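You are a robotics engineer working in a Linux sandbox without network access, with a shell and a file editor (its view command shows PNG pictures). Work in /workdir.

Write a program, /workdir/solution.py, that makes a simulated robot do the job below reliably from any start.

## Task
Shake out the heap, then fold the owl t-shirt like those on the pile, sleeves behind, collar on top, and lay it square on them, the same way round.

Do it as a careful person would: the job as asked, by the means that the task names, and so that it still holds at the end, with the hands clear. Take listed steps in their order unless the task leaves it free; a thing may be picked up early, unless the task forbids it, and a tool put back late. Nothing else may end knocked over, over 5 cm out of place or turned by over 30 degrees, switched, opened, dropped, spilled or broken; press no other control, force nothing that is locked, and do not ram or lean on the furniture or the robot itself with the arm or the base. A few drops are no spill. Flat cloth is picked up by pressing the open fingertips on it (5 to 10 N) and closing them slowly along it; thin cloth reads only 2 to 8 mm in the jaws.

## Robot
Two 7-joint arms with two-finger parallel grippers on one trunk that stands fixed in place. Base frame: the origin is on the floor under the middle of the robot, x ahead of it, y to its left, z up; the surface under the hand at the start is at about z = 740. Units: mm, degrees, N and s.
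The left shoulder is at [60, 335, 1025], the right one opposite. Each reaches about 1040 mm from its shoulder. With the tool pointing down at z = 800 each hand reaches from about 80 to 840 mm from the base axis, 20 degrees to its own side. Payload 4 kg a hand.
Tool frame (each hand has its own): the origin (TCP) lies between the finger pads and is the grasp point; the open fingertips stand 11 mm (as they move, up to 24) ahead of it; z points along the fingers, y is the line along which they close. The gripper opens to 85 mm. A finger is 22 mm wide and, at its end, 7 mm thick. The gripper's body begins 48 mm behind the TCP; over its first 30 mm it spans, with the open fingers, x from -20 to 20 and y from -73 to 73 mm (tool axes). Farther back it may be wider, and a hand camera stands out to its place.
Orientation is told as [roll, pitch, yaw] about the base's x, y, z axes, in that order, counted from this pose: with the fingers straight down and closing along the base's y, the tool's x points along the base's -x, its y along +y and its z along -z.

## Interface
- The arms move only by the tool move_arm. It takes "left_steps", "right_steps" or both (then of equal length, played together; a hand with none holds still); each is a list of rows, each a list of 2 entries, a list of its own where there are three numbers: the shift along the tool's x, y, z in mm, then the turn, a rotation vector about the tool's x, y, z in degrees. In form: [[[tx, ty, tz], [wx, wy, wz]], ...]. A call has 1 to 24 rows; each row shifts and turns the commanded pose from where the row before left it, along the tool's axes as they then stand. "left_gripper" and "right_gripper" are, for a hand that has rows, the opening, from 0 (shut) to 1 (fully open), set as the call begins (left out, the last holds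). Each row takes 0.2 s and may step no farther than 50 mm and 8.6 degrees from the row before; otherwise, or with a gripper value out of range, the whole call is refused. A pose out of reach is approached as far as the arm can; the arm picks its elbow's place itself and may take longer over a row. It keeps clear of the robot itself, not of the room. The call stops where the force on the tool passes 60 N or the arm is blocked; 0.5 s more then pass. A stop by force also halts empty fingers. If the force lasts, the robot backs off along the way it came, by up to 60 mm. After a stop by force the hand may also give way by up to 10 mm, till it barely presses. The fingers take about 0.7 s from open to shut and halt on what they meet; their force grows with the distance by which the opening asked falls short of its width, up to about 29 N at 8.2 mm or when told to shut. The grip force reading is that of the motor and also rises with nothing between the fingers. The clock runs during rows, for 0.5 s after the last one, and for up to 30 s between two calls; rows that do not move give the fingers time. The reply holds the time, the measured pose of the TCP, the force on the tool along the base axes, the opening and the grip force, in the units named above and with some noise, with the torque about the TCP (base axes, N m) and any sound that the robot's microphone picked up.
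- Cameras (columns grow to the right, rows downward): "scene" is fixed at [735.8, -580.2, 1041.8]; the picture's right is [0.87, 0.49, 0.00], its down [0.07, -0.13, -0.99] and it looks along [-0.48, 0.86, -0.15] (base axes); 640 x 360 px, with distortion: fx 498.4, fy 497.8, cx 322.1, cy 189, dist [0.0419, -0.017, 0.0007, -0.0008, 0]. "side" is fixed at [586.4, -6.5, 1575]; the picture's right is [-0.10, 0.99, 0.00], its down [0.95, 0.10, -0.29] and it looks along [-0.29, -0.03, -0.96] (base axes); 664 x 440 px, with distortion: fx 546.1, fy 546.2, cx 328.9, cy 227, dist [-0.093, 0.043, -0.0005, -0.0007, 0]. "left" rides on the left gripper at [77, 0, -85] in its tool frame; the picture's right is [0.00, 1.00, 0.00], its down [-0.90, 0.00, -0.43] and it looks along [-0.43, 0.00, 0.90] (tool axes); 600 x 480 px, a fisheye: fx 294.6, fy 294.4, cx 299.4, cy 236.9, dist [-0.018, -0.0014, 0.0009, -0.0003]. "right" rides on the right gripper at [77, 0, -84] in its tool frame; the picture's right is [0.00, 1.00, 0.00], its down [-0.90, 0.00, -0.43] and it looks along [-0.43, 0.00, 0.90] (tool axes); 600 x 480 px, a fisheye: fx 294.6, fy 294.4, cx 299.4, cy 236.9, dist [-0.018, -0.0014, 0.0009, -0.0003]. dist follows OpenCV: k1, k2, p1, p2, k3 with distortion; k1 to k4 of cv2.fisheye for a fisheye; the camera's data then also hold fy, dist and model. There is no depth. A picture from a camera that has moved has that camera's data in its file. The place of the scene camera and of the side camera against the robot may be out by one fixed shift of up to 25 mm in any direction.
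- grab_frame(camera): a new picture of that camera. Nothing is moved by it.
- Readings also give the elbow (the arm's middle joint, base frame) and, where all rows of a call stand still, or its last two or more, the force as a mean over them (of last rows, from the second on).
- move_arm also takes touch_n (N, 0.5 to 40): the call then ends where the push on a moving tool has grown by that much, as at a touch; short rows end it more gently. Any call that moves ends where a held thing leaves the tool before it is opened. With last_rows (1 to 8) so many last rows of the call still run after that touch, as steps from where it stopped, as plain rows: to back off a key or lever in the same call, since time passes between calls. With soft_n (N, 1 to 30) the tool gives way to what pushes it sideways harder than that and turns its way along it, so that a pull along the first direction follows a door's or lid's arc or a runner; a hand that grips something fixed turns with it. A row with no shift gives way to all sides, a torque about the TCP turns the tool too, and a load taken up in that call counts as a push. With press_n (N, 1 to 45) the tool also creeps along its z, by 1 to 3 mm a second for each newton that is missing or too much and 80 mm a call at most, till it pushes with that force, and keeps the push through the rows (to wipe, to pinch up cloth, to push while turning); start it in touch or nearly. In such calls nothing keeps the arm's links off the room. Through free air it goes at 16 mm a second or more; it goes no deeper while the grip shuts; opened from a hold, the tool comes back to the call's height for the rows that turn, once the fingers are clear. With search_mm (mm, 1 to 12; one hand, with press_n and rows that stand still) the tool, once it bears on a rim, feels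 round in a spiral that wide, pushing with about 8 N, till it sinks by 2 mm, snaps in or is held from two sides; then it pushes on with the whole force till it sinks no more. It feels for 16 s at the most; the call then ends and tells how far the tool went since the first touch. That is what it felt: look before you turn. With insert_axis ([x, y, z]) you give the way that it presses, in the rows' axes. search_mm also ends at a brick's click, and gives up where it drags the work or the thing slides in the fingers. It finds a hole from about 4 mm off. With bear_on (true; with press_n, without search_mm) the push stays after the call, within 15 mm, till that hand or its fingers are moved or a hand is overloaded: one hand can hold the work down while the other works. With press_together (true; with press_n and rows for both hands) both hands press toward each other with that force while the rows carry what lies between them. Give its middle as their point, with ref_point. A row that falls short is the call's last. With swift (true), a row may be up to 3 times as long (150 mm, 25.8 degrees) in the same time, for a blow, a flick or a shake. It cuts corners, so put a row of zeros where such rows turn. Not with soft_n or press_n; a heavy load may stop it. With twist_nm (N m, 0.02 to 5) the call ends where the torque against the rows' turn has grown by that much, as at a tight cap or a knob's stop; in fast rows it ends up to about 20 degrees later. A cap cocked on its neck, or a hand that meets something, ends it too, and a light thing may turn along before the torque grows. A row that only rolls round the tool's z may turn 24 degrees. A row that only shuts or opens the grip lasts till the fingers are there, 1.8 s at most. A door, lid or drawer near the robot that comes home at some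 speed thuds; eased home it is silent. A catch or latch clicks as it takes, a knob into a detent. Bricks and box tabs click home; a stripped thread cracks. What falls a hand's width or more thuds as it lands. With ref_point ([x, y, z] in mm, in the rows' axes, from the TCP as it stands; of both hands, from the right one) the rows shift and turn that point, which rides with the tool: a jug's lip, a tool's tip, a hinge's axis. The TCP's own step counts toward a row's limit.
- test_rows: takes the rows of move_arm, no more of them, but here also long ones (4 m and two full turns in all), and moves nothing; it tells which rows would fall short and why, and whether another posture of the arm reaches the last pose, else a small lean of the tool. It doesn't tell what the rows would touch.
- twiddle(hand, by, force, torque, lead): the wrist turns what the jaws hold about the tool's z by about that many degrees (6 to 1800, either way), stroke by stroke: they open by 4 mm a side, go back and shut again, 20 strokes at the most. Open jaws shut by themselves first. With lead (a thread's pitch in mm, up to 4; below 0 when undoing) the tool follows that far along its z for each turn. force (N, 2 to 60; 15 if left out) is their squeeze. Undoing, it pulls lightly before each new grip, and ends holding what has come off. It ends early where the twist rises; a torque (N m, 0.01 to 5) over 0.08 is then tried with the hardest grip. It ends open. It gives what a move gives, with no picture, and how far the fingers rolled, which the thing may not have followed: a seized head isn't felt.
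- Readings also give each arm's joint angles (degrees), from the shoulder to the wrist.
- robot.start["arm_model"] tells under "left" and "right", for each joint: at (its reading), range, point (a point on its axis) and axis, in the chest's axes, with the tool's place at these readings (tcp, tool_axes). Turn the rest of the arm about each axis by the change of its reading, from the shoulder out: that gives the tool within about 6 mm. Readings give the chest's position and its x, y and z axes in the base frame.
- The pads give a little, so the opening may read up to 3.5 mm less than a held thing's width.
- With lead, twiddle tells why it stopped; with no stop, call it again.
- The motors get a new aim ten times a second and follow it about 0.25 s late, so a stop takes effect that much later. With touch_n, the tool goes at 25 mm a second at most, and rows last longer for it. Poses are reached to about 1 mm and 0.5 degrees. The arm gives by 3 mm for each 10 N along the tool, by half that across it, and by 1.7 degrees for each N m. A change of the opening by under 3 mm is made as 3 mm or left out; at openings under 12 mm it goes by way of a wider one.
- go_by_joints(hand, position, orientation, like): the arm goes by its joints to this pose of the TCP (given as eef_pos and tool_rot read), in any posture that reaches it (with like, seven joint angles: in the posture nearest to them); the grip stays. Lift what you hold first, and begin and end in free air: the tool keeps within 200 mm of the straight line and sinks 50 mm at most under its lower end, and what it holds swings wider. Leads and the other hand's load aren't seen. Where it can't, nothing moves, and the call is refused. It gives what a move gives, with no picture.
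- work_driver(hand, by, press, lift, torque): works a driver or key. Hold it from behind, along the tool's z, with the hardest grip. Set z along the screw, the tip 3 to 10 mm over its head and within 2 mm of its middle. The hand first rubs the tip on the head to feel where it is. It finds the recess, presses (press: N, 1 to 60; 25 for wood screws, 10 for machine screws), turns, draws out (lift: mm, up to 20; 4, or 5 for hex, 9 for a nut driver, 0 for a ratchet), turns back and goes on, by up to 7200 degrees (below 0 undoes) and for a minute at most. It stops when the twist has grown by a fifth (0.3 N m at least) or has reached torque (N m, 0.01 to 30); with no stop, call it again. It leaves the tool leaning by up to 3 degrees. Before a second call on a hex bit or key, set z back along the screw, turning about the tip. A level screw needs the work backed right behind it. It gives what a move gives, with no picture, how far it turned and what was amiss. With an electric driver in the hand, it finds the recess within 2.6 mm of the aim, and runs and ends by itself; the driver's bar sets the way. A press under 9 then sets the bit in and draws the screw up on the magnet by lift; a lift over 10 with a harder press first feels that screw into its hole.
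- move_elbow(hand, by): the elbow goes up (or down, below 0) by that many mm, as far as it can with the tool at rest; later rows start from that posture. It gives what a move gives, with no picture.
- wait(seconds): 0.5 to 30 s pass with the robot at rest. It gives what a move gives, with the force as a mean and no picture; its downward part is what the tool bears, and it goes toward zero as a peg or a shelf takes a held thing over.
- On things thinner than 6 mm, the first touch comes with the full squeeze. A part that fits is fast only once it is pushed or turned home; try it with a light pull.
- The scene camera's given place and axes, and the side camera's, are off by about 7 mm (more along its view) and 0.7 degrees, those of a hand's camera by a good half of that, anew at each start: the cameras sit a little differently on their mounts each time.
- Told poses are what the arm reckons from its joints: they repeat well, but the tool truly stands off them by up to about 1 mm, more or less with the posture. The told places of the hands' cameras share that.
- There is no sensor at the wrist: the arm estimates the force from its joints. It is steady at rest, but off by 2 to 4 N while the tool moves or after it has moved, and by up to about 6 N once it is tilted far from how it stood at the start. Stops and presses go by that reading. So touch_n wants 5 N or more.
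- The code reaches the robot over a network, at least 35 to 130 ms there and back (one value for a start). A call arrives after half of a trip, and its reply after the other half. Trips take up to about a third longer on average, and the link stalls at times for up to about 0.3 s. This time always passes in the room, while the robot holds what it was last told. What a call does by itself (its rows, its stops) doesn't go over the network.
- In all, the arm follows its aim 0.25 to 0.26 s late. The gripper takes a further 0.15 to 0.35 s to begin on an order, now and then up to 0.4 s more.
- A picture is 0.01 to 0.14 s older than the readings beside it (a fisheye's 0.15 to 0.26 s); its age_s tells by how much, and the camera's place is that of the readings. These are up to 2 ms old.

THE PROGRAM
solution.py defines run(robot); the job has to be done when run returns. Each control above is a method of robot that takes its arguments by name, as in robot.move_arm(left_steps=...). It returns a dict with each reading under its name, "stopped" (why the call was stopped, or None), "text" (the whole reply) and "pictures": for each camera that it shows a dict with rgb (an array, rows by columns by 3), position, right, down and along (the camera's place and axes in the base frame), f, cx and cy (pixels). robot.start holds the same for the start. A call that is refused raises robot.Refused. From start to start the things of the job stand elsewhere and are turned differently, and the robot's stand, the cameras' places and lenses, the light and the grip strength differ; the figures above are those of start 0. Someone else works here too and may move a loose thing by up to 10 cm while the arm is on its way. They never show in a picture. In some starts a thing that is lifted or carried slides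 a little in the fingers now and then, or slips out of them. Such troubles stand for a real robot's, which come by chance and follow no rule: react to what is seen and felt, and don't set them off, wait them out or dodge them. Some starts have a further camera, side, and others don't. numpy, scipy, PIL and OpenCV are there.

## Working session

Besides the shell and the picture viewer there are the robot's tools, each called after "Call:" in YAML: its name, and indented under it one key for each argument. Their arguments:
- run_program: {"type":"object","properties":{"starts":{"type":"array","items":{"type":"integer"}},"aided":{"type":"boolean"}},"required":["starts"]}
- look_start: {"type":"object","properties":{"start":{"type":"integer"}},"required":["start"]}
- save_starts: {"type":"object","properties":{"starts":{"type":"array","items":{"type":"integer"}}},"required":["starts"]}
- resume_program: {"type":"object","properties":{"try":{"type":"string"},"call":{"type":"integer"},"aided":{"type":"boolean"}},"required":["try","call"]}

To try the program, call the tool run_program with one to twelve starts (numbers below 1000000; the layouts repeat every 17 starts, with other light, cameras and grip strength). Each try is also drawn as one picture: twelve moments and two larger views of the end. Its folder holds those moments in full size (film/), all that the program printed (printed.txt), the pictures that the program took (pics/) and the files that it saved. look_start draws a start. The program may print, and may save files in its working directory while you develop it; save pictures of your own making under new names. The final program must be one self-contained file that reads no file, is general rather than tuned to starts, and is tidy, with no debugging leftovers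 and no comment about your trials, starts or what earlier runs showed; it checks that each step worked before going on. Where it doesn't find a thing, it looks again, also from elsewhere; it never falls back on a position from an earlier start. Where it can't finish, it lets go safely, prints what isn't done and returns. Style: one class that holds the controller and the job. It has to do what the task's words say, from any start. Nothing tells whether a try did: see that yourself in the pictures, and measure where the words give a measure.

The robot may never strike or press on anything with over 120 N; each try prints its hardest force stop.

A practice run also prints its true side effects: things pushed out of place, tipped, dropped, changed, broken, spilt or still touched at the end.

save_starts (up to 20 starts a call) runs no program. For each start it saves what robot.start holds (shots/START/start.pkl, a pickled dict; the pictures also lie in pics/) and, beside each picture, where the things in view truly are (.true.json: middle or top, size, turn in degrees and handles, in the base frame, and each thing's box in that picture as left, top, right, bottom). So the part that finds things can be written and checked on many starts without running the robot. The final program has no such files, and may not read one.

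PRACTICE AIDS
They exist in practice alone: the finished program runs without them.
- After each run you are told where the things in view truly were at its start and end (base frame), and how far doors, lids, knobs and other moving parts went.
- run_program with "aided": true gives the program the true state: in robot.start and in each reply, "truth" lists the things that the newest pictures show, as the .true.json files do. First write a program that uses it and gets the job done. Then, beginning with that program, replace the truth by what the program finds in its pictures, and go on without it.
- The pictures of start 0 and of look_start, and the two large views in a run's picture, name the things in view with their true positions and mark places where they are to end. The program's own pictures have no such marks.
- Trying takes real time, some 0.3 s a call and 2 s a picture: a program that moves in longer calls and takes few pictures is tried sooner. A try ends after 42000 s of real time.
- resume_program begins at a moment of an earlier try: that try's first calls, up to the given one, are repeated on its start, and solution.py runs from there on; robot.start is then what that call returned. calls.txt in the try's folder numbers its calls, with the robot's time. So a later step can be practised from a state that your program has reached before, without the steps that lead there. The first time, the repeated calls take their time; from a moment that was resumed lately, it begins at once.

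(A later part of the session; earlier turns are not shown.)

```bash
cd /workdir && cat arm.py see.py
```

```text
from core import *

TIP = 24.0
LEANS = np.array(sorted(itertools.product(range(-72, 73, 3), repeat=2), key=length), float)
LEANS = LEANS[np.linalg.norm(LEANS, axis=1) <= 72]
TILTS = np.array(sorted(range(-60, 61, 2), key=abs), float)
# Balls that fill a hand: x, y, z in the tool's axes, and radius.
HAND_BALLS = np.array([[0, 0, 0, 18], [0, 42, -55, 24], [0, -42, -55, 24], [0, 0, -115, 48], [77, 0, -92, 32],
                       [0, 0, -180, 50], [0, 0, -245, 50], [0, 0, -310, 55]], float)


def pointing(lean):
    angle = np.radians(np.linalg.norm(lean, axis=-1, keepdims=True))
    return np.concatenate([np.radians(lean) * np.sinc(angle / np.pi), -np.cos(angle)], -1)


def arm_posture(hand, tip, fingers):
    """Elbow and wrist with the elbow up, and by how much the arm is overtaxed (mm)."""
    wrist = tip - (HAND + TIP) * fingers - SHOULDER[hand]
    reach = np.linalg.norm(wrist, axis=-1, keepdims=True)
    out = wrist / reach
    up = vec(0, 0, 1) - out * out[..., 2:]
    up /= np.linalg.norm(up, axis=-1, keepdims=True) + 1e-9
    span = np.clip(reach, 250, 733)
    along = (UPPER_ARM ** 2 - FOREARM ** 2 + span ** 2) / (2 * span)
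    elbow = out * along + up * np.sqrt(UPPER_ARM ** 2 - along ** 2)
    bend = np.degrees(np.arccos(np.clip(np.sum((out * span - elbow) * fingers, -1) / FOREARM, -1, 1)))
    strain = np.maximum(0, np.abs(reach[..., 0] - 497) - 217) + 5 * np.maximum(0, bend - 106)
    return elbow + SHOULDER[hand], wrist + SHOULDER[hand], strain


def eased(hand, pose, leans=LEANS, back=0.0):
    """The pose with the least added lean that the arm is at ease with; back: drawn back along the fingers."""
    leans = pose[4:] + leans
    fingers = pointing(leans)
    tips = pose[:3] - back * fingers
    best = np.argmin(arm_posture(hand, tips, fingers)[2] + np.arange(len(leans)) * 1e-5)
    return vec(*tips[best], pose[3], *leans[best])


def in_reach(hand, pose):
    """The pose, drawn towards the shoulder if the arm is too short for it."""
    wrist = pose[:3] - (HAND + TIP) * pointing(pose[4:]) - SHOULDER[hand]
    excess = length(wrist[:2]) - np.sqrt(max(0.0, 726.0 ** 2 - wrist[2] ** 2))
    return pose - max(0.0, excess) * vec(*unit(bearing(wrist)), 0, 0, 0, 0)


def easy_yaw(hand, pose):
    """The yaw at which the wrist's last joint stands in the middle of its range."""
    return 180 + bearing(pose[:3] - (HAND + TIP) * pointing(pose[4:]) - SHOULDER[hand])


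def turn_between(a, b):
    return np.degrees(np.arccos(np.clip((np.sum(tool_axes(a) * tool_axes(b)) - 1) / 2, -1, 1)))


def lifted_clear(pose):
    """The pose raised by as much as its lean brings a corner of the fingertips down."""
    return pose + vec(0, 0, np.abs(tool_axes(pose)[2, :2]) @ vec(11, 25), 0, 0, 0)


def arm_balls(hand, pose):
    frame = tool_axes(pose)
    elbow, wrist, _ = arm_posture(hand, pose[:3], frame[:, 2])
    links = np.vstack([np.linspace(SHOULDER[hand], elbow, 5)[1:], np.linspace(elbow, wrist, 4)[1:-1]])
    centres = np.vstack([pose[:3] + (HAND_BALLS[:, :3] - vec(0, 0, TIP)) @ frame.T, links])
    return np.column_stack([centres, np.concatenate([HAND_BALLS[:, 3], [55] * len(links)])])


def arm_gap(a, b):
    """The least gap between two arms, given as balls (moment, ball, x y z radius)."""
    a, b = a[..., :, None, :], b[..., None, :, :]
    return float(np.min(np.linalg.norm(a[..., :3] - b[..., :3], axis=-1) - a[..., 3] - b[..., 3]))
from arm import *
from collections import namedtuple

# The shirt as it lies flat (mm).
BODY_WIDTH, BODY_LENGTH = 320.0, 428.0
# Blur makes the pile seem larger than it is; a fold is made no longer and no wider than this.
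LARGEST_FOLD = (0.54 * BODY_LENGTH, 0.6 * BODY_WIDTH)

Frame = namedtuple("Frame", "origin heading")


def at(frame, along, across=0.0):
    return frame.origin + vec(along, across) @ axes(frame.heading)


def within(frame, points):
    """Coordinates of points along and across a frame."""
    return np.moveaxis((points - frame.origin) @ axes(frame.heading).T, -1, 0)


def cells(points):
    index = np.clip(np.round((points - ORIGIN) / CELL).astype(int), 0, np.array(GRID.shape[:2]) - 1)
    return index[..., 0], index[..., 1]


def overview(pictures, z):
    """Top view of the level z: its colours, where every picture shows cloth, and what is seen at all."""
    views = [top_view(picture, z) for picture in pictures]
    total = sum(weight for _, weight in views)
    rgb = sum(rgb * weight[..., None] for rgb, weight in views) / np.maximum(total, 1e-9)[..., None]
    seen = np.any([weight > 0.08 for _, weight in views], 0)
    agreed = np.all([cloth(colours) | (weight <= 0.08) for colours, weight in views], 0)
    return rgb, seen & agreed & (GRID[..., 0] > TRUNK), seen


def table_top(rgb, seen, inside):
    """The table round a point on it: it ends where the picture first gets darker along a straight line."""
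    light = np.log(cv2.GaussianBlur(rgb.max(-1), (0, 0), 1.0) + 5)
    light[~grow(seen, -6) | grow(cloth(rgb), 40)] = np.nan
    way = np.arange(60, 900, CELL)
    samples = np.stack(np.meshgrid(way, np.arange(-300, 301, 12.0), indexing="ij"), -1)
    top = np.ones(GRID.shape[:2], bool)
    for side in (0, 90, 180, 270):
        headings = side + np.arange(-10, 11, 1.0)
        rows = np.array([light[cells(inside + samples @ axes(heading))] for heading in headings])
        drops = np.clip(rows[:, :-6] - rows[:, 6:], -0.5, 0.5)
        drop = np.nansum(drops, 2) / np.maximum(np.isfinite(drops).sum(2), 25)
        drop = ndimage.uniform_filter1d(drop, 5, axis=1)
        edges = np.flatnonzero(drop.max(0) > 0.2)
        if len(edges):
            window = drop[:, :edges[0] + 15]
            turn, step = np.unravel_index(window.argmax(), window.shape)
            top &= within(Frame(inside, headings[turn]), GRID)[0] < way[step + 3]
    return top


def owl_sightings(pictures, z):
    """For each picture that shows a whole owl: the camera's place, and the owl's middle and heading on the level z."""
    found = []
    for picture in pictures:
        rgb, weight = top_view(picture, z)
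        whole = grow(weight > 0.1, -70)
        found += [(picture["position"], *owl) for owl in owls(rgb) if whole[cells(owl[0])]][:1]
    return found


def meeting_point(rays):
    """The point that is nearest to all these rays (origin, direction)."""
    across = [np.eye(3) - np.outer(d, d) / (d @ d) for _, d in rays]
    return np.linalg.solve(sum(across), sum(a @ origin for a, (origin, _) in zip(across, rays)))


def find_hem(rim):
    """The end of the cloth that is most like the shirt's hem, and by how much it differs from one (mm)."""

    def fit(heading):
        along, across = within(Frame(0.0, heading), rim)
        start = along.min()
        slices = [across[np.abs(along - start - depth) < 6] for depth in (30, 55, 80, 105, 130)]
        if not all(map(len, slices)):
            return np.inf, None
        left, right = np.array([(s.max(), s.min()) for s in slices]).T
        middle, width = np.mean(left + right) / 2, np.mean(left - right)
        ends = [along[np.abs(across - middle - offset) < 6] for offset in np.linspace(-0.42, 0.42, 7) * width]
        end = np.array([e.min() for e in ends])
        misfit = left.std() + right.std() + 2 * end.std() + abs(width - BODY_WIDTH) / 3
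        return misfit, Frame(vec(np.median(end), middle) @ axes(heading), heading)

    return min((fit(heading) for heading in np.arange(-180, 180, 2.0)), key=lambda found: found[0])


def hem_corners(rim, hem):
    """The left and the right corner, as seen from the hem."""
    along, across = within(hem, rim)
    return [rim[np.argmax(np.where(along < 90, side * across - along, -np.inf))] for side in (1, -1)]


def find_collar(rim, frame):
    """The middle between the collar's two peaks at the frame's far end, or None if the collar does not lie open."""
    along, across = within(frame, rim)
    top = (along > along.max() - 60) & (np.abs(across) < 150)
    left, right = (rim[top][np.argmax((along + 0.2 * side * across)[top])] for side in (1, -1))
    neck = Frame((left + right) / 2, bearing(left - right) - 90)
    dip, beside = within(neck, rim[top])
    dip = dip[np.abs(beside) < 15]
    return neck.origin if 75 < length(left - right) < 130 and len(dip) and dip.max() < -4 else None


def side_edges(rim, frame, stations):
    """How far the cloth reaches to the left and to the right of the frame at these places along it."""
    along, across = within(frame, rim)
    slices = [across[np.abs(along - u) < 7] for u in stations]
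    return np.array([(s.max(), s.min()) if len(s) else (0, 0) for s in slices]).T


def centred(rim, frame, stations):
    """The frame, shifted and turned onto the line midway between the cloth's sides."""
    slope, offset = np.polyfit(stations, side_edges(rim, frame, stations).mean(0), 1)
    return Frame(at(frame, 0, offset), frame.heading + np.degrees(np.arctan(slope)))


def flat_body(rim, slack):
    """The frame of a shirt that lies flat to within slack (mm), from the collar and away from the hem; else None."""
    misfit, hem = find_hem(rim)
    neck = find_collar(rim, hem) if misfit < slack + 6 else None
    if neck is None:
        return None
    left, right = side_edges(rim, hem, np.arange(40, 240, 20))
    if length(neck - hem.origin) < BODY_LENGTH - slack or np.min(left - right) < BODY_WIDTH - 8 - slack:
        return None
    return Frame(neck, bearing(neck - at(centred(rim, hem, (50, 90, 130)), 90)))


def cuffs(rim, hem):
    """The tips of the left and the right sleeve, as seen from the hem."""
    along, across = within(hem, rim)
    return [rim[np.argmax(side * across + 0.4 * along)] for side in (1, -1)]


def lies_face_up(rgb, mask, frame):
    """The owl's belly is towards the hem, unless the owl shows on a flap that is turned over."""
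    r, g, _ = np.median(rgb[mask], 0)
    belly = mask & pink(rgb, min(1.7, 0.92 * g / r))
    along = within(frame, GRID)[0]
    return belly.sum() * CELL ** 2 > 300 and along[belly].mean() < along[mask & pink(rgb)].mean() + 4


def overhangs(pictures, pile, clutter):
    """For each side of the pile, seen from straight above: how far cloth stands out over it, and out of its own line."""
    found = []
    for turn, reach, span in zip((0, 90, 180, 270), (pile.length, pile.width) * 2, (pile.width, pile.length) * 2):
        side = Frame(pile.frame.origin, pile.frame.heading + turn - 90)
        picture = min(pictures, key=lambda p: abs(within(side, p["position"][:2])[1] - reach / 2))
        near = np.linalg.norm(GRID - side.origin, axis=-1) < 220
        mask = max(patches(overview([picture], pile.top + 15)[1] & near & ~clutter, 1000), key=np.sum)
        stations = np.linspace(-0.42, 0.42, 17) * span
        edge = side_edges(outline(mask), side, stations)[0] - reach / 2
        found.append((edge.max(), np.max(edge - np.polyval(np.polyfit(stations, edge, 1), stations))))
    return np.array(found).T


def farthest_pair(rim):
    spans = np.linalg.norm(rim[:, None] - rim[None], axis=-1)
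    return rim[list(np.unravel_index(spans.argmax(), spans.shape))]


def neighbouring_pair(rim):
    """The corner that stands out most from the cloth's longest span, and the nearer end of that span."""
    ends = farthest_pair(rim)
    corner = rim[np.argmax(np.abs(within(Frame(ends[0], bearing(ends[1] - ends[0])), rim)[1]))]
    return corner, min(ends, key=lambda end: abs(length(end - corner) - BODY_WIDTH))


def inward(mask, point):
    """The bearing from a corner of the cloth into it."""
    near = GRID[mask]
    return bearing(near[np.linalg.norm(near - point, axis=1) < 40].mean(0) - point)
```

```bash
cd /workdir && cat job.py
```

```text
from see import *

OPEN, PINCH_OPENING, RELEASE_OPENING = 85.0, 40.0, 24.0
# A pinch is centred this far inside an edge; it then holds the cloth this far from that edge.
PINCH_DEPTH, BITE = 10.0, 28.0
HOVER, STROKE = 110.0, 32.0
# The hands' way while the shirt is laid out, as (mm past the middle of its place, height).
HEM_SWEEP = ((-200, 450), (-250, 400), (-40, 180), (160, 36), (195, 10), (217, 16))
ANY_SWEEP = ((-120, 430), (-170, 340), (-40, 170), (150, 26), (165, 36))
# The side creases lie this far inside the pile's edges; the sleeves are drawn this far towards the collar.
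HEM_TUCK, SLEEVE_TUCK, SLEEVE_SHIFT = 32.0, 6.0, 32.0
# Lifting the packet by its fold moves that fold towards the hem, so it is first made this much too short.
FOLD_CREEP = 18.0
# The fingers lean this much (degrees) while the collar comes down this far short of the pile's far edge.
LAY_LEAN, LAY_SHORT = 35.0, 7.0
# A plan that costs more than this asks too much of the arms.
AWKWARD = 500.0
LANDINGS, SLEEVE = (20, 30), ()
ATTEMPTS, SHAKES = 5, 16

# What one hand does with the cloth: the bearings along which it may pinch, the best first; its way,
# from the pinch to the release and one stroke beyond it; whether it keeps its lean.
Track = namedtuple("Track", "closings way steady")
Waypoint = namedtuple("Waypoint", "place height turn lean", defaults=(0.0, (0.0, 0.0)))
Shake = namedtuple("Shake", "cost routes half sweep")
Pile = namedtuple("Pile", "frame top length width")


def corner_grips(mask, corners, deeper):
    """Pinch places at these corners of the cloth, and their closings."""
    closings = [inward(mask, corner) for corner in corners]
    return [(corner + (PINCH_DEPTH + deeper) * unit(closing), closing + vec(0, -22, 22, -45, 45, -60, 60))
            for corner, closing in zip(corners, closings)]


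def hem_grips(rim, hem, deeper):
    """Pinch places at the hem's corners, and their closings."""
    return [(corner + vec(12 + deeper, -side * (8 + deeper)) @ axes(hem.heading),
             hem.heading - side * vec(90, 70, 50, 30, 10)) for corner, side in zip(hem_corners(rim, hem), (1, -1))]


def end_grips(rim, frame, inset, deeper):
    """Pinch places and closings, in the frame, at the end of a folded shape that lies behind its origin."""
    along, across = within(frame, rim)
    left, right = side_edges(rim, frame, [along.min() + 40])[:, 0]
    half = max((left - right) / 2 - inset, 66)
    grips = []
    for side in (1, -1):
        v = (left + right) / 2 + side * half
        end = np.argmin(along + 3 * np.maximum(0, np.abs(across - v) - 6))
        grips.append((vec(along[end] + 12 + deeper, v), -side * vec(0, 22, 45, 68, 90)))
    return grips


def turning_over(frame, start, end, closings, rise, landing, stroke=STROKE, lift=10):
    """The track that turns a flap over, from one point of the frame to another."""
    shares = (0, 0.12, 0.45, 0.8, 1, 1 + stroke / length(end - start))
    heights = (2, 0.55 * rise, rise, 0.55 * rise + landing / 2, landing, landing + lift)
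    way = [Waypoint(at(frame, *(start + share * (end - start))), height) for share, height in zip(shares, heights)]
    return Track(frame.heading + closings, way, True)


def easy_shake(shakes, skip):
    """The first of these shakes that the arms do with ease, after skipping so many such; else the easiest."""
    weighed = []
    for shake in shakes:
        weighed.append(shake)
        if sum(other.cost < AWKWARD for other in weighed) > skip:
            return shake
    return min(weighed, key=lambda other: other.cost)


class Setback(Exception):
    """A step did not work."""


class ShirtFolder:
    """The controller of both arms, and the job."""

    def __init__(self, robot):
        self.robot = robot
        self.reading = robot.start
        self.aim = {hand: self.measured(hand) for hand in HANDS}
        self.mounts = {hand: np.zeros(6) for hand in HANDS}
        self.table = self.clutter = self.size = self.pile = self.bench = self.shirt_at = None
        self.on_pile = self.last_attempt = False

    # Moving

    def measured(self, hand):
        frame = Rotation.from_euler("xyz", self.reading[hand + "_tool_rot"], degrees=True).as_matrix() @ TOOL_DOWN
        fingers = frame[:, 2]
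        lean = unit(bearing(fingers)) * np.degrees(np.arccos(np.clip(-fingers[2], -1, 1)))
        pose = vec(*(self.reading[hand + "_eef_pos"] + TIP * fingers), 0, *lean)
        upright = TOOL_DOWN @ tool_axes(pose).T @ frame @ TOOL_DOWN
        roll = self.reading[hand + "_joint angles"][6] * (1 if hand == "right" else -1)
        pose[3] = wrap(bearing(upright[:, 0]), easy_yaw(hand, pose) + roll)
        return pose

    def play(self, paths, grip=None, **options):
        """Runs rows through these poses; tells whether the hands got to the end."""
        arrived = True
        for first in range(0, len(next(iter(paths.values()))), 24):
            call = dict(options)
            for hand, path in paths.items():
                rows = call[hand + "_steps"] = []
                for pose in path[first:first + 24]:
                    old, new = tool_axes(self.aim[hand]), tool_axes(pose)
                    shift = (pose - self.aim[hand])[:3] - TIP * (new - old)[:, 2]
                    turn = Rotation.from_matrix(old.T @ new).as_rotvec(degrees=True)
                    rows.append([(shift @ old).tolist(), turn.tolist()])
                    self.aim[hand] = pose
                if grip is not None:
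                    call[hand + "_gripper"] = grip / OPEN
            try:
                self.reading = self.robot.move_arm(**call)
                arrived = not (self.reading["stopped"] or "out of reach" in self.reading["text"])
            except self.robot.Refused:
                arrived = False
            if not arrived:
                break
        self.aim.update({hand: self.measured(hand) for hand in paths})
        return arrived

    def rows_through(self, routes, step=44.0):
        paths = {hand: [self.aim[hand]] for hand in routes}
        for goals in zip(*routes.values()):
            legs = {hand: in_reach(hand, goal) - paths[hand][-1] for hand, goal in zip(routes, goals)}
            count = int(max(max(length(leg[:3]) / step, length(leg[3:]) / 8.0) for leg in legs.values())) + 1
            while max(turn_between(paths[hand][-1] + leg * k / count, paths[hand][-1] + leg * (k + 1) / count)
                      for hand, leg in legs.items() for k in range(count)) > 8.5:
                count += 1
            for hand, leg in legs.items():
                paths[hand] += list(paths[hand][-1] + np.linspace(0, leg, count + 1)[1:])
        return {hand: [in_reach(hand, pose) for pose in path[1:]] for hand, path in paths.items()}

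    def move(self, routes, grip=None, step=44.0):
        if not self.play(self.rows_through(routes, step), grip):
            raise Setback("an arm was stopped on its way")

    def stay(self, hands, rows, grip=None):
        self.play({hand: [self.aim[hand]] * rows for hand in hands}, grip)

    def raised(self, hand, height):
        pose = self.aim[hand].copy()
        pose[2] = max(pose[2], TABLE + height)
        return eased(hand, pose) if pose[2] > self.aim[hand][2] else pose

    def parked(self, hand):
        pose = vec(450, 1.6 * SHOULDER[hand][1], TABLE + 310, 0, 0, 0)
        pose[3] = np.clip(self.aim[hand][3], easy_yaw(hand, pose) - 100, easy_yaw(hand, pose) + 100)
        return pose

    def travel(self, goals, grip):
        """Takes empty hands to these poses, well above the table; a hand without one gets out of the way."""
        self.move({hand: [self.raised(hand, HOVER), goals[hand] if hand in goals else self.parked(hand)]
                   for hand in HANDS}, grip)

    def wound_up(self, hand):
        """Has the shoulder turned round, the elbow sunk or the wrist turned over?"""
        pose, joints = self.aim[hand], self.reading[hand + "_joint angles"]
        elbow = arm_posture(hand, pose[:3], pointing(pose[4:]))[0]
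        return abs(joints[0]) > 125 or joints[5] < 0 or self.reading[hand + "_elbow"][2] < elbow[2] - 120

    def unwind(self, hand):
        """Brings an arm back to its easy posture, with the other one out of its way."""
        self.play(self.rows_through({other: [self.raised(other, 250), self.parked(other)]
                                     for other in HANDS if other != hand}))
        self.play(self.rows_through({hand: [self.raised(hand, 250)]}))
        position = self.parked(hand)[:3]
        outward = bearing(position - SHOULDER[hand])
        joints = [-np.sign(SHOULDER[hand][1]) * outward, 18, 0, 88, 0, 74, 0]
        with contextlib.suppress(self.robot.Refused):
            self.reading = self.robot.go_by_joints(hand=hand, position=position.tolist(),
                                                   orientation=[0, 0, wrap(outward + 180)], like=joints)
        self.aim[hand] = self.measured(hand)

    # Planning

    def choices(self, hand, track):
        """The ways in which this hand can follow the track, each with its cost."""
        places = [vec(*point.place, TABLE + point.height, point.turn, *point.lean) for point in track.way]
        found = []
        for closing, splay in itertools.product(track.closings, (0, 28)):
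            base = vec(0, -splay * np.sign(SHOULDER[hand][1]))
            leans = [np.outer(TILTS, unit(closing + 90 + pose[3])) for pose in places]
            strains = [arm_posture(hand, pose[:3], pointing(lean))[2] for pose, lean in zip(places, leans)]
            tilt = np.argmin(10 * strains[0] + track.steady * np.max(strains, 0)
                             + 0.5 * np.linalg.norm(leans[0] - base, axis=1))
            poses = [vec(*places[0][:4], *leans[0][tilt])]
            poses += [eased(hand, pose + vec(0, 0, 0, 0, *(lean[tilt] if track.steady else base)))
                      for pose, lean in zip(places[1:], leans[1:])]
            for yaw in wrap(closing) + 90 + 180 * np.arange(-2, 4):
                twist = max(abs(pose[3] + yaw - easy_yaw(hand, pose)) for pose in poses)
                if twist < 158:
                    route = [lifted_clear(pose + vec(0, 0, 0, yaw, 0, 0)) for pose in poses]
                    hover = eased(hand, route[0] + vec(0, 0, HOVER, 0, 0, 0))
                    moments = [*np.linspace(self.raised(hand, HOVER), hover, 5)[1:], *route]
                    balls = np.array([arm_balls(hand, pose) for pose in moments])
                    strain = sum(max(0, arm_posture(hand, pose[:3], pointing(pose[4:]))[2] - 8) for pose in route)
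                    scraping = max(0.0, TABLE + 4 - np.min(balls[:, 1:, 2] - balls[:, 1:, 3]))
                    cost = (5 * strain + 10 * scraping + length(route[0][4:]) + 0.5 * abs(closing - track.closings[0])
                            + 0.3 * max(length(pose[4:]) for pose in route) + 0.5 * max(0, twist - 120)
                            + 0.02 * abs(yaw - self.aim[hand][3]))
                    found.append((cost, {hand: [hover] + route}, balls))
        return sorted(found, key=lambda choice: choice[0])

    def plan(self, *tracks):
        """Gives the tracks to the hands: the cost, and for each hand a route that begins over the pinch."""
        best = (np.inf, {})
        for hands in (HANDS, HANDS[::-1]):
            first = self.choices(hands[0], tracks[0])
            second = (self.choices(hands[1], tracks[1]) if tracks[1:]
                      else [(0.0, {}, arm_balls(hands[1], self.parked(hands[1])))])
            for (cost, route, balls), (other_cost, other_route, other_balls) in itertools.product(first, second):
                if cost + other_cost < best[0]:
                    gap = arm_gap(balls, other_balls)
                    total = cost + other_cost + 0.3 * max(0, 60 - gap) + 10 * max(0, 10 - gap)
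                    if total < best[0]:
                        best = (total, {**route, **other_route})
        return best

    # Handling cloth

    def pinch(self, routes, opening=PINCH_OPENING, thickest=25):
        """Presses the open fingertips on the cloth and shuts them."""
        if not routes:
            raise Setback("the hands cannot get at the shirt")
        self.travel({hand: route[0] for hand, route in routes.items()}, opening)
        self.move({hand: [route[1] + vec(0, 0, thickest + 30, 0, 0, 0)] for hand, route in routes.items()})
        unloaded = {hand: self.reading[hand + "_wrist_force"][2] for hand in routes}
        self.play(self.rows_through({hand: route[1:2] for hand, route in routes.items()}, 10), touch_n=14)
        for _ in range(12):
            missing = {hand: 6.5 - self.reading[hand + "_wrist_force"][2] + unloaded[hand] for hand in routes}
            if max(map(abs, missing.values())) < 2.5:
                break
            self.move({hand: [self.aim[hand] - vec(0, 0, np.clip(0.45 * force, -6, 3), 0, 0, 0)]
                       for hand, force in missing.items()})
        if any(self.aim[hand][2] > route[1][2] + thickest for hand, route in routes.items()):
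            raise Setback("something is in the way of a pinch")
        self.stay(routes, 1, grip=0)
        self.check_hold(routes)

    def holds(self, hand):
        return 0.6 < self.reading[hand + "_width"] < RELEASE_OPENING - 3

    def check_hold(self, hands):
        for hand in hands:
            if not self.holds(hand):
                raise Setback(f"there is no cloth in the {hand} hand")

    def let_go(self, routes):
        """Opens the hands a little and strokes on, which lays the pinched edge flat."""
        self.stay(routes, 1, grip=RELEASE_OPENING)
        self.move({hand: [route[-1], eased(hand, route[-1] + vec(0, 0, 60, 0, 0, 0))]
                   for hand, route in routes.items()}, step=20)

    def carry(self, *tracks):
        routes = self.plan(*tracks)[1]
        self.pinch(routes)
        self.move({hand: route[2:-1] for hand, route in routes.items()}, step=32)
        self.check_hold(routes)
        self.let_go(routes)

    def put_down(self):
        """After a setback: lowers what hangs from the hands onto the work place, lets go and withdraws."""
        hanging = [hand for hand in HANDS if self.holds(hand) and self.aim[hand][2] > TABLE + 130]
        if hanging:
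            self.play(self.rows_through({hand: [self.raised(hand, 350), self.parked(hand) if hand not in hanging
                                                else self.raised(hand, 350)] for hand in HANDS}))
            shift = self.bench.origin - np.mean([self.aim[hand][:2] for hand in hanging], 0)
            self.play(self.rows_through({hand: [eased(hand, vec(*(self.aim[hand][:2] + shift), z, self.aim[hand][3], 0, 0))
                                                for z in (self.aim[hand][2], TABLE + 70)] for hand in hanging}))
            self.shirt_at, self.on_pile = self.bench.origin, False
        self.stay(HANDS, 1, grip=PINCH_OPENING)
        self.play(self.rows_through({hand: [self.raised(hand, 200)] for hand in HANDS}))

    def demand(self, fine, flaw):
        """A flaw in the fold calls for a new beginning, as long as there is an attempt left."""
< truncated lines 280-359 >
...], axis=1)
                    cost += 0.05 * np.maximum(0, reach - 640) ** 2 + 0.1 * np.maximum(0, 320 - reach) ** 2
            best = min(best, (cost.min(), Frame(origins[cost.argmin()], heading)), key=lambda found: found[0])
        return best[1]

    def see_shirt(self):
        """The top view, and the shirt in it."""
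        elsewhere = [at(self.bench, 0, aside) for aside in (0, 300, -300)]
        for _ in range(5):
            rgb, mask, seen = overview(self.look(self.shirt_at), TABLE + 4)
            if np.sum(self.pile_area(-15) & seen & ~mask) * CELL ** 2 > 4000:
                self.pile = self.see_pile(self.pile.frame.origin, self.pile.top)
                self.bench = self.work_place()
            found = patches(mask & ~self.pile_area(15) & ~self.clutter, 12000)
            if found:
                rim = outline(found[0])
                looked_at, self.shirt_at = self.shirt_at, (rim.min(0) + rim.max(0)) / 2
                if seen[grow(found[0], 6)].all() or length(looked_at - self.shirt_at) < 25:
                    return rgb, found[0]
            elif elsewhere:
                self.shirt_at = elsewhere.pop(0)
        raise Setback("the shirt is not to be seen")

    def see_body(self, body):
        """The shirt's outline, and this frame moved to where the collar now is."""
        rim = outline(self.see_shirt()[1])
        neck = find_collar(rim, body)
        return rim, body if neck is None else Frame(neck, body.heading)

    # Shaking out

    def shake_plan(self, grips, lay, side, sweep):
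        """Up by two grips (place, closings), the first to this side of the frame lay, and down along that frame."""
        span = grips[0][0] - grips[1][0]
        line = Frame(grips[1][0] + span / 2, bearing(span))
        turn = wrap(lay.heading + 90 * side - line.heading)
        half = np.clip(length(span) / 2 - 6, 110, 200)
        taut = half if sweep is HEM_SWEEP else 240
        tracks = []
        for (place, closings), sign in zip(grips, (1, -1)):
            way = [Waypoint(place, 2), Waypoint(place, 90)]
            for share, rise in ((0.25, 0.5), (0.5, 0.75), (0.75, 0.92), (1, 1)):
                centre = line.origin + share * (at(lay, sweep[0][0]) - line.origin)
                way.append(Waypoint(centre + sign * half * unit(line.heading + share * turn),
                                    rise * sweep[0][1], share * turn))
            way += [Waypoint(at(lay, u, sign * side * taut), z, turn) for u, z in sweep[:-1]]
            way.append(Waypoint(at(lay, sweep[-1][0], sign * side * (taut + STROKE)), sweep[-1][1], turn))
            tracks.append(Track(closings, way, False))
        return Shake(*self.plan(*tracks), taut, sweep)

    def sideways_plan(self, grips, sweep, sides=(1, -1)):
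        """Leaves the shirt crosswise with its hem between the arms, so that it can then be turned either way."""
        sense = (-1 if sweep is HEM_SWEEP else 1) * np.sign(self.bench.origin[1] + 1)
        plans = []
        for angle in (90, 115, 65):
            lay = Frame(at(self.bench, -40), self.bench.heading + sense * angle)
            plans += [self.shake_plan(grips, lay, side, sweep) for side in sides]
            best = min(plans, key=lambda shake: shake.cost)
            if best.cost < AWKWARD / 2:
                break
        return best

    def shakes(self, rgb, mask, done, deeper):
        """Ways to shake the shirt as it lies after the shakes that are done, the most useful first."""
        rim = outline(mask)
        misfit, hem = find_hem(rim)
        if misfit < 45:
            face_up = lies_face_up(rgb, mask, hem)
            if face_up or done[-2:] == [HEM_SWEEP] * 2:
                grips, side = corner_grips(mask, cuffs(rim, hem), deeper), -1 if face_up else 1
                yield self.shake_plan(grips, Frame(at(self.bench, -20), self.bench.heading + 180), side, ANY_SWEEP)
                yield self.sideways_plan(grips, ANY_SWEEP, (side,))
            yield self.shake_plan(hem_grips(rim, hem, deeper), self.bench, -1, HEM_SWEEP)
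            yield self.sideways_plan(hem_grips(rim, hem, deeper), HEM_SWEEP, (-1,))
        for pair in (farthest_pair, neighbouring_pair)[::-1 if len(done) % 2 else 1]:
            yield self.sideways_plan(corner_grips(mask, pair(rim), deeper), ANY_SWEEP)

    def shake_out(self, shake):
        """Lifts the shirt by two corners, stretches and shakes it, and draws it out on the table."""
        routes = shake.routes
        self.pinch(routes)
        self.move({hand: route[2:7] for hand, route in routes.items()})
        self.check_hold(routes)
        apart = vec(*unit(bearing(self.aim["left"] - self.aim["right"])), 0, 0, 0, 0)
        outward = {"left": apart, "right": -apart}
        wide = {hand: [eased(hand, route[7] + 30 * outward[hand])] for hand, route in routes.items()}
        self.play(self.rows_through(wide, 10), touch_n=5)
        wider = length((self.aim["left"] - self.aim["right"])[:2]) / 2 - shake.half - 4
        routes = {hand: [eased(hand, pose + wider * outward[hand]) for pose in route[7:]]
                  for hand, route in routes.items()}
        self.move({hand: route[:1] for hand, route in routes.items()})
        self.play({hand: [self.aim[hand] - vec(0, 0, dip, 0, 0, 0) for dip in (90, 0, 90, 0, 0)] for hand in HANDS},
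                  swift=True)
        self.check_hold(routes)
        self.move({hand: route[1:-1] for hand, route in routes.items()})
        self.let_go(routes)
        self.shirt_at = self.bench.origin

    def spread(self):
        """Shakes the shirt till it lies flat on its front; gives its outline, and its frame from the collar on."""
        done, misses = [], 0
        for _ in range(SHAKES):
            rgb, mask = self.see_shirt()
            rim = outline(mask)
            body = flat_body(rim, 10 + 2 * max(0, len(done) - 6))
            if (body and abs(wrap(body.heading - self.bench.heading + 180)) < 30
                    and not lies_face_up(rgb, mask, body)):
                return rim, body
            shake = easy_shake(self.shakes(rgb, mask, done, 5 * (misses % 3)), misses // 2)
            try:
                self.shake_out(shake)
                done, misses = done + [shake.sweep], 0
            except Setback:
                self.put_down()
                misses += 1
        raise Setback("the shirt does not lie flat")

    # Folding

    def fold_edge(self, rim, body, side, station, crease, shift, landing, closing=90, bite=BITE, stroke=(STROKE, 10)):
        """Turns this side's edge in, at a place along the body; gives the outline and the frame afterwards."""
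        for deeper in (0, 5, 10):
            edge = np.max(side * side_edges(rim, body, [station]))
            try:
                self.carry(turning_over(body, vec(station, side * (edge - PINCH_DEPTH - deeper)),
                                        vec(station + shift, side * (2 * crease - edge + bite + 8 + deeper)),
                                        closing + vec(0, -20, 20, -40, 40),
                                        max(0.8 * (edge - BITE - crease) + 8, landing + 15), landing, *stroke))
            except Setback:
                self.put_down()
            rim, body = self.see_body(body)
            if np.max(side * side_edges(rim, body, [station])) < crease + 42:
                return rim, body
        raise Setback("a side of the shirt does not stay folded")

    def fold_sides(self, rim, body):
        """Folds both sides with their sleeves onto the back; the strip narrows towards the hem."""
        half = self.size[1] / 2
        for side, landing in zip((-1, 1), LANDINGS):
            along, across = within(body, rim)
            corner = np.argmax(np.where(along < along.min() + 90, side * across - along, -np.inf))
            rim, body = self.fold_edge(rim, body, side, along[corner] + 18, half - HEM_TUCK, 0, 14)
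            rim, body = self.fold_edge(rim, body, side, -112, half - SLEEVE_TUCK, SLEEVE_SHIFT, landing, *SLEEVE)
        strip = centred(rim, body, np.arange(-280, -50, 20))
        self.demand(np.abs(within(strip, rim)[1]).max() < half + 16, "something sticks out of the side folds")
        self.demand(length(strip.origin - body.origin) < 16, "the collar is not in the middle")
        return rim, strip

    def fold_hem_up(self, rim, strip):
        """Folds the strip in half; gives the packet's frame."""
        for deeper in (0, 5, 10):
            grips = end_grips(rim, strip, 26, deeper)
            half, span = (grips[0][0][1] - grips[1][0][1]) / 2, 2 * (self.size[0] - FOLD_CREEP) + 40
            try:
                self.carry(*[turning_over(strip, place, vec(-place[0] - span, side * half), closings, 150, 24)
                             for (place, closings), side in zip(grips, (1, -1))])
            except Setback:
                self.put_down()
            rim, strip = self.see_packet(strip)
            if np.ptp(within(strip, rim)[0]) < BODY_LENGTH - 60:
                return strip
        raise Setback("the hem cannot be picked up")

    def see_packet(self, frame):
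        """The folded shirt's outline, and this frame moved to the middle of its collar end."""
        rim = outline(self.see_shirt()[1])
        end = within(frame, rim)[0].max()
        return rim, Frame(at(frame, end, side_edges(rim, frame, end - np.arange(50, 200, 20)).mean()), frame.heading)

    # Laying on the pile

    def lay_on_pile(self, rim, packet, deeper):
        """Lifts the packet by its fold and lets it down on the pile, collar first; so the owl comes on top."""
        pile, top = self.pile, self.pile.top - TABLE
        turn = wrap(pile.frame.heading - packet.heading + 180)
        grips = end_grips(rim, packet, 22, deeper)
        mean_hang = -np.mean([place[0] for place, _ in grips])
        lean, tracks = LAY_LEAN * unit(pile.frame.heading), []
        for (u, v), closings in grips:
            hang, end = -u, u + mean_hang / 2 + 24
            collar = self.size[0] / 2 - LAY_SHORT - 0.6 * LAY_LEAN
            way = [Waypoint(at(packet, u + share * hang, v), height) for share, height in
                   ((0, 6), (0.15, 0.5 * hang), (0.6, hang + 10), (0.6, top + hang + 45))]
            way += [Waypoint(at(pile.frame, along, -v), top + height, turn, share * lean) for along, height, share in
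                    ((collar, hang + 45, 1), (collar, hang + 5, 1), (collar - 22, hang - 35, 1),
                     (end + 0.5 * hang - 12, 0.55 * hang, 0.6), (end + 30, 50, 0), (end, 22, 0), (end - 45, 26, 0))]
            tracks.append(Track(packet.heading + closings, way, True))
        routes = self.plan(*tracks)[1]
        self.pinch(routes, thickest=40)
        self.move({hand: route[2:6] for hand, route in routes.items()}, step=32)
        self.stay(routes, 7)
        self.check_hold(routes)
        self.on_pile = True
        self.move({hand: route[6:-1] for hand, route in routes.items()}, step=22)
        self.let_go(routes)

    def stack(self, packet):
        """Looks at the pile and the packet afresh, and lays the one on the other."""
        for deeper in (0, 4, 8):
            self.pile = self.see_pile(self.pile.frame.origin, self.pile.top)
            rim, packet = self.see_packet(packet)
            along, across = within(packet, rim)
            self.demand(abs(np.ptp(along) + FOLD_CREEP - self.size[0] - 4) < 22
                        and np.abs(across).max() < self.size[1] / 2 + 20, "the fold is not of the pile's size")
            try:
                return self.lay_on_pile(rim, packet, deeper)
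            except Setback:
                self.put_down()
                if self.on_pile:
                    return None
        raise Setback("the folded shirt cannot be picked up")

    def see_result(self):
        """Pictures from over the pile's two sides and from beyond them."""
        return [picture for aside in (80, -80) for picture in self.look(at(self.pile.frame, -20, aside))]

    def check_result(self, pictures):
        """The owl has to lie open, higher than the pile's and in line with it, and nothing may stand out."""
        pile, level = self.pile, self.pile.top + 30
        sightings = [owl for owl in owl_sightings(pictures, level) if length(owl[1] - pile.frame.origin) < 120]
        if len(sightings) < 2:
            raise Setback("the owl does not show on top")
        owl = meeting_point([(camera, vec(*middle, level) - camera) for camera, middle, _ in sightings])
        self.on_pile = owl[2] > pile.top + 12
        if not self.on_pile:
            raise Setback("the shirt does not lie on the pile")
        along, across = within(pile.frame, owl[:2])
        askew = np.mean([wrap(heading - pile.frame.heading) for _, _, heading in sightings])
        if abs(along + 18) > 22 or abs(across) > 17 or abs(askew) > 10:
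            raise Setback("the shirt does not lie square on the pile")
        over_pile, out_of_line = overhangs(pictures, pile, self.clutter)
        if over_pile.max() > 21 or out_of_line.max() > 12:
            raise Setback("a part of the shirt sticks out")

    def take_off_pile(self):
        """Lifts the shirt off the pile with one hand and draws it out on the work place."""
        place, top = at(self.pile.frame, 30), self.pile.top - TABLE
        way = [Waypoint(place, top + 4), Waypoint(place, top + 390), Waypoint(at(self.bench, 120), top + 390),
               Waypoint(at(self.bench, 120), 250), Waypoint(at(self.bench, -120), 30), Waypoint(at(self.bench, -130), 40)]
        routes = self.plan(Track(self.pile.frame.heading + vec(90, 45, 135, 0), way, False))[1]
        self.pinch(routes, opening=60, thickest=70)
        self.move({hand: route[2:-1] for hand, route in routes.items()})
        self.check_hold(routes)
        self.let_go(routes)
        self.shirt_at, self.on_pile = self.bench.origin, False

    # The job

    def attempt(self):
        if self.bench is None:
            self.survey()
        if self.on_pile:
            self.take_off_pile()
        rim, body = self.spread()
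        rim, strip = self.fold_sides(rim, body)
        self.stack(self.fold_hem_up(rim, strip))
        self.check_result(self.see_result())

    def do_job(self):
        """Folds the shirt afresh till it lies neatly on the pile, and takes the hands away."""
        for number in range(1, ATTEMPTS + 1):
            self.last_attempt = number == ATTEMPTS
            try:
                self.attempt()
                print("Done: the shirt lies folded on the pile.")
                break
            except (Setback, ValueError, TypeError) as trouble:  # The last two: an outline that fits no shirt.
                self.put_down()
                print(f"Not done: {trouble}." if self.last_attempt else f"Beginning again: {trouble}.")
        with contextlib.suppress(Setback):
            self.travel({}, OPEN)


def run(robot):
    ShirtFolder(robot).do_job()
```

```bash
cd /workdir && cat dev.py solution.py; cat ends.py; cat fake.py
```

```text
import sys,time,traceback
sys.path.insert(0,'/workdir')
from job import *
from lib import layout
class Dev(ShirtFolder):
    def __init__(s,robot):
        s.t0=time.time(); s.n=0; s.truth=robot.start.get('truth')
        super().__init__(robot)
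    def play(s,paths,grip=None,**o):
        ok=super().play(paths,grip,**o); L=s.reading
        st=[f.name for f in traceback.extract_stack()[:-1] if 'job.py' in f.filename or 'solution.py' in f.filename]
        t=f"{'>'.join(st[-4:])} t={L['t']} real={time.time()-s.t0:.0f}"
        for h in paths: t+=f" | {h[0]} {np.round(s.measured(h)).astype(int).tolist()} F{L[h+'_wrist_force']} w{L[h+'_width']} j1 {L[h+'_joint angles'][0]:.0f} j2 {L[h+'_joint angles'][1]:.0f} j6 {L[h+'_joint angles'][5]:.0f} e{L[h+'_elbow'][2]-arm_posture(h,s.aim[h][:3],pointing(s.aim[h][4:]))[0][2]:.0f}"
        print(t)
        for l in L['text'].split('\n'):
            if any(k in l for k in('reach','stop','sound','left the','short','slip','clear')): print('     !',l[:250],L['left_joint angles'],L['right_joint angles'])
        sys.stdout.flush(); return ok
    def picture(s,h):
        g=s.robot.grab_frame(camera=h)
        if g.get('truth'): s.truth=g['truth']
        return g['pictures'][h]
    def plan(s,*tr):
        t=time.time(); b=super().plan(*tr); print(f'   plan cost {b[0]:.0f} cpu {time.time()-t:.1f}',{h:np.round(r[1]).astype(int).tolist() for h,r in b[1].items()} if b[1] else None); return b
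    def tr(s):
        for t in s.truth or []:
            if t['name'].startswith('owl'): print('   truth',np.array(t['own_corners'],int).tolist(),'neck',t['neck'],'open',t['lies_open'],'top',t['top_z'],'corners',np.array(t['corners'],int)[:,:2].tolist())
    def snap(s,rgb,tag,c,marks=(),mask=None,half=280):
        im=rgb.astype(np.uint8)[:,:,::-1].copy()
        if mask is not None: cv2.drawContours(im,cv2.findContours(mask.astype(np.uint8),0,1)[0],-1,(255,255,255),1)
        for m in marks: i,j=cells(np.array(m[:2])); cv2.circle(im,(int(j),int(i)),2,(0,0,255),-1)
        i,j=cells(np.array(c)); n=half//2; im=np.pad(im,((n,n),(n,n),(0,0)))[i:i+2*n,j:j+2*n]
        s.n+=1; cv2.imwrite(f'v{s.n:02d}_{tag}.png',im[::-1,::-1])
    def see_shirt(s,tag=None):
        tag=tag or [f.name for f in traceback.extract_stack()[:-1] if not f.name.startswith('see_')][-1]
        rgb,mask=super().see_shirt(); s.snap(rgb,tag,s.shirt_at); s.tr()
        if tag=='spread':
            rim=outline(mask); m,hem=find_hem(rim); n=find_collar(rim,hem) if hem else None
            s.note('hem',round(min(m,999)),hem,hem and lies_face_up(rgb,mask,hem),None if n is None else length(n-hem.origin),'area',int(mask.sum()*4))
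        return rgb,mask
    def widths(s,tag,rim,f,us=(-380,-300,-220,-140,-60)):
        n=find_collar(rim,f); a=within(f,rim)[0]; s.note(tag,f,*np.round(side_edges(rim,f,us)).astype(int),'len',round(np.ptp(a)),'collar',n is not None and within(f,n))
    def note(s,*a): print('   #',*[np.round(x,1).tolist() if isinstance(x,(np.ndarray,float,np.floating)) else (np.round(x.origin).tolist(),round(float(x.heading),1)) if isinstance(x,Frame) else x for x in a])
    def unwind(s,h):
        a=s.reading[h+'_joint angles']; super().unwind(h); s.note('UNWIND',h,a,s.reading[h+'_joint angles'],s.reading['stopped'])
    def put_down(s):
        e=sys.exc_info()[1]; print('   PUTDOWN',repr(e),'' if isinstance(e,Setback) else traceback.format_exc()); super().put_down()
    def restore(s,d):
        import glob,re; from cam import load
        d='/workdir/runs/'+d; shots=[(h,load(f[:-4])) for h in HANDS for f in sorted(glob.glob(f'{d}/pics/*_{h}.png'))[:2]]
        s.mounts=mount_errors(shots); l=[l for l in open(d+'/printed.txt') if '# pile' in l][0]; print(l,end='')
        n=list(map(float,re.findall(r'-?\d+\.\d+',l))); s.pile=Pile(Frame(vec(*n[:2]),n[2]),*n[3:6]); s.bench=Frame(vec(*n[6:8]),n[8])
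        s.shirt_at=s.bench.origin; s.clutter=GRID[...,1]<s.pile.frame.origin[1]
    def watch(s,tag,cam='left'):
        s.picture(cam); t=[t for t in s.truth if t['name'].startswith('owl')]
        if t: print('   ~',tag,np.array(t[0]['own_corners'],int).tolist(),'neck',np.array(t[0]['neck'],int).tolist(),'hem d',round(length(np.subtract(*t[0]['own_corners'][:2]))),'top',t[0]['top_z'])
    def survey(s):
        super().survey(); s.note('pile',*s.pile,'bench',s.bench)
    def fold_sides(s,rim,body):
        s.widths('flat',rim,body); return super().fold_sides(rim,body)
    def fold_hem_up(s,rim,strip):
        s.widths('strip',rim,strip); s.note('widest',np.abs(within(strip,rim)[1]).max()); return super().fold_hem_up(rim,strip)
    def demand(s,fine,flaw):
        if not fine: s.note('FLAW',flaw)
        super().demand(fine,flaw)
    def lay_on_pile(s,rim,pk,deeper):
        s.widths('packet',rim,pk,(-170,-130,-90,-50)); s.note('pile',*s.pile,'bench',s.bench); super().lay_on_pile(rim,pk,deeper)
    def check_result(s,pics):
        import pickle
        s.k=getattr(s,'k',0)+1; tag='end' if s.k==1 else f'end{s.k}'
        rgb,mask,seen=overview(pics[1:3],s.pile.top+15)
        s.snap(rgb,tag,s.pile.frame.origin,[at(s.pile.frame,a*114,b*94) for a in (1,-1) for b in (1,-1)])
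        T=[t for t in s.truth or [] if t['name'].startswith('owl')]; f=lambda p:np.round(within(s.pile.frame,np.array(p)[...,:2]).T).astype(int).tolist()
        for t in T: print('   END hem',f(t['own_corners'][:2]),'cuffs',f(t['own_corners'][2:]),'neck',f(t['neck']),t['neck'][2],'box',f(t['corners']),'top',t['top_z'])
        pickle.dump((pics,s.pile,s.truth),open(f'{tag}.pkl','wb'))
        S=owl_sightings(pics,s.pile.top+30)
        if len(S)>1:
            o=meeting_point([(c,vec(*m,s.pile.top+30)-c) for c,m,_ in S]); s.note('END owl',within(s.pile.frame,o[:2]),o[2]-s.pile.top,np.mean([wrap(x[2]-s.pile.frame.heading) for x in S]),*np.round(overhangs(pics,s.pile,s.clutter)))
        super().check_result(pics)
def pop_variant():
    import fcntl
    with open('/workdir/queue.txt','r+') as f:
        fcntl.flock(f,fcntl.LOCK_EX); L=f.read().split('\n'); f.seek(0); f.truncate(); f.write('\n'.join(L[1:]))
    print('VARIANT',L[0],time.strftime('%H:%M:%S')); return L[0]
import sys; sys.path.insert(0,'/workdir')
from dev import *
import job
def run(robot):
    exec(pop_variant(),vars(job)); job.ATTEMPTS=1
    Dev(robot).do_job()
    print('\n'*3+' '*3000)
import cv2,numpy as np,glob,sys,re,pickle
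from job import *
# ends.py RUN [tag] [starts]: close-ups of the pile from the four result pictures
run=sys.argv[1]; tag=sys.argv[2] if len(sys.argv)>2 else 'end'; sel=eval(sys.argv[3]) if len(sys.argv)>3 else None; rows=[]
for f in sorted(glob.glob(f'runs/{run}_start*/{tag}*.pkl'),key=lambda f:(int(re.findall(r'start(\d+)',f)[0]),f)):
    n=int(re.findall(r'start(\d+)',f)[0])
    if sel and n not in sel: continue
    pics,pile,_=pickle.load(open(f,'rb')); r=[]
    for p in (pics[0],pics[-1]):
        a,b=np.meshgrid(np.arange(150,-150,-1.0),np.arange(140,-140,-1.0),indexing='ij'); P=pile.frame.origin+np.dstack([a,b])@axes(pile.frame.heading)
        u,v=project(p,np.dstack([P,np.full(a.shape,pile.top+15)])); im=cv2.remap(p['rgb'],u.astype(np.float32),v.astype(np.float32),cv2.INTER_CUBIC)[:,:,::-1].copy()
        cv2.putText(im,f.split('/')[1].replace('_start','/')+' '+f.split('/')[2][:-4],(4,14),0,.5,(0,0,200),1); r.append(im)
    rows.append(np.hstack(r))
while len(rows)>3 and len(rows)%3: rows.append(rows[0]*0)
cv2.imwrite('view/a.png',np.vstack([np.hstack(rows[k:k+3]) for k in range(0,len(rows),3)]))
# kinematic dry run with pictures from an earlier run
import sys,glob,pickle
from dev import *
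from cam import load
i=int(sys.argv[1])
class R:
    class Refused(Exception): pass
    def __init__(s):
        s.start=pickle.load(open(f'shots/{i}/start.pkl','rb')); s.r=dict(s.start); s.k={h:0 for h in HANDS}
    def move_arm(s,**a):
        r=s.r=dict(s.r); r['text']=''; r['stopped']=None
        for h in HANDS:
            if h+'_steps' not in a: continue
            p=np.array(r[h+'_eef_pos'],float); M=Rotation.from_euler('xyz',r[h+'_tool_rot'],degrees=True).as_matrix()@TOOL_DOWN
            for t,w in a[h+'_steps'][:3 if a.get('touch_n')==5 else 99]:
                assert length(t)<=50*(3 if a.get('swift') else 1) and length(w)<=8.6,(t,w)
                p=p+M@t; M=M@Rotation.from_rotvec(w,degrees=True).as_matrix()
            r[h+'_eef_pos']=p.tolist(); r[h+'_tool_rot']=Rotation.from_matrix(M@TOOL_DOWN).as_euler('xyz',degrees=True).tolist()
            q=D.aim[h]; j=list(r[h+'_joint angles']); j[6]=(q[3]-easy_yaw(h,q))*(1 if h=='right' else -1); r[h+'_joint angles']=j; r[h+'_elbow']=[0,0,1500]; r[h+'_width']=max(2,85*a.get(h+'_gripper',r[h+'_width']/85)); r[h+'_wrist_force']=[0,0,max(0,3*(744-q[2]))]
            r['t']=round(r['t']+len(a[h+'_steps'])*.1+.25,1)
        return r
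    def grab_frame(s,camera):
        if camera=='scene': return {'pictures':{camera:None}}
        fs=sorted(glob.glob(f'runs/005_start{i}/pics/*_{camera}.png')) or [f'shots/{i}/pics/000_{camera}.png']*2; k=s.k[camera]; s.k[camera]+=1
        return {'pictures':{camera:load(fs[0][:-4])}}
import solution,dev,os,json
th=json.load(open(f'shots/{i}/pics/000_right.true.json'))['things']; t=max([t for t in th if t['name']=='folded t-shirt'],key=lambda t:t['centre'][2])
def sp(s,p,top): print('owl',p,top); return Pile(Frame(vec(*t['centre'][:2]),t['yaw']+90),788,225,188)
Dev.see_pile=sp
def ss(s,tag=''):
    D.look(D.shirt_at); s.c=getattr(s,'c',0)+1; Z=np.zeros(GRID.shape[:2]+(3,))
    if s.c==1: return Z,np.linalg.norm((GRID-s.shirt_at)@axes(-55).T/(125,90),axis=-1)<1
    f=Frame(at(s.bench,215),s.bench.heading+180) if s.c>2 else Frame(at(s.bench,-40,-180),s.bench.heading+90)
    u,v=within(f,GRID); v=np.abs(v)
    m=(u>0)&(u<428)&(v<160)|(u>250)&(u<390)&(v<210)&(u+v<570)
    m&=u<428-np.maximum(0,v-53)*.5; m&=~((u>413)&(v<45))
    if s.c==2: m&=u<300
    w=within(f,GRID)[1]
    if s.c>=4: m&=(w>-80)|(u>150)
    if s.c>=5: m&=w>-95
    if s.c>=6: m&=(w<80)|(u>150)
    if s.c>=7: m&=w<95
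    if s.c>=8: m&=u>224
    if s.c>=10: raise Setback('fake over')
    return Z,m
Dev.see_shirt=ss
import job
job.lies_face_up=dev.lies_face_up=lambda *a:False
job.ShirtFolder.check_result=lambda s,p:None
job.mount_errors=lambda s:{h:np.zeros(6) for h in HANDS}
job.owl_sightings=lambda p,z:[(vec(500,k,1200),vec(*t['centre'][:2]),0) for k in (0,200)]
old=Dev.__init__
def init(s,r):
    global D; D=s; old(s,r); s.truth=[]; s.snap=lambda *a,**k:None
Dev.__init__=init
solution.run(R())
```

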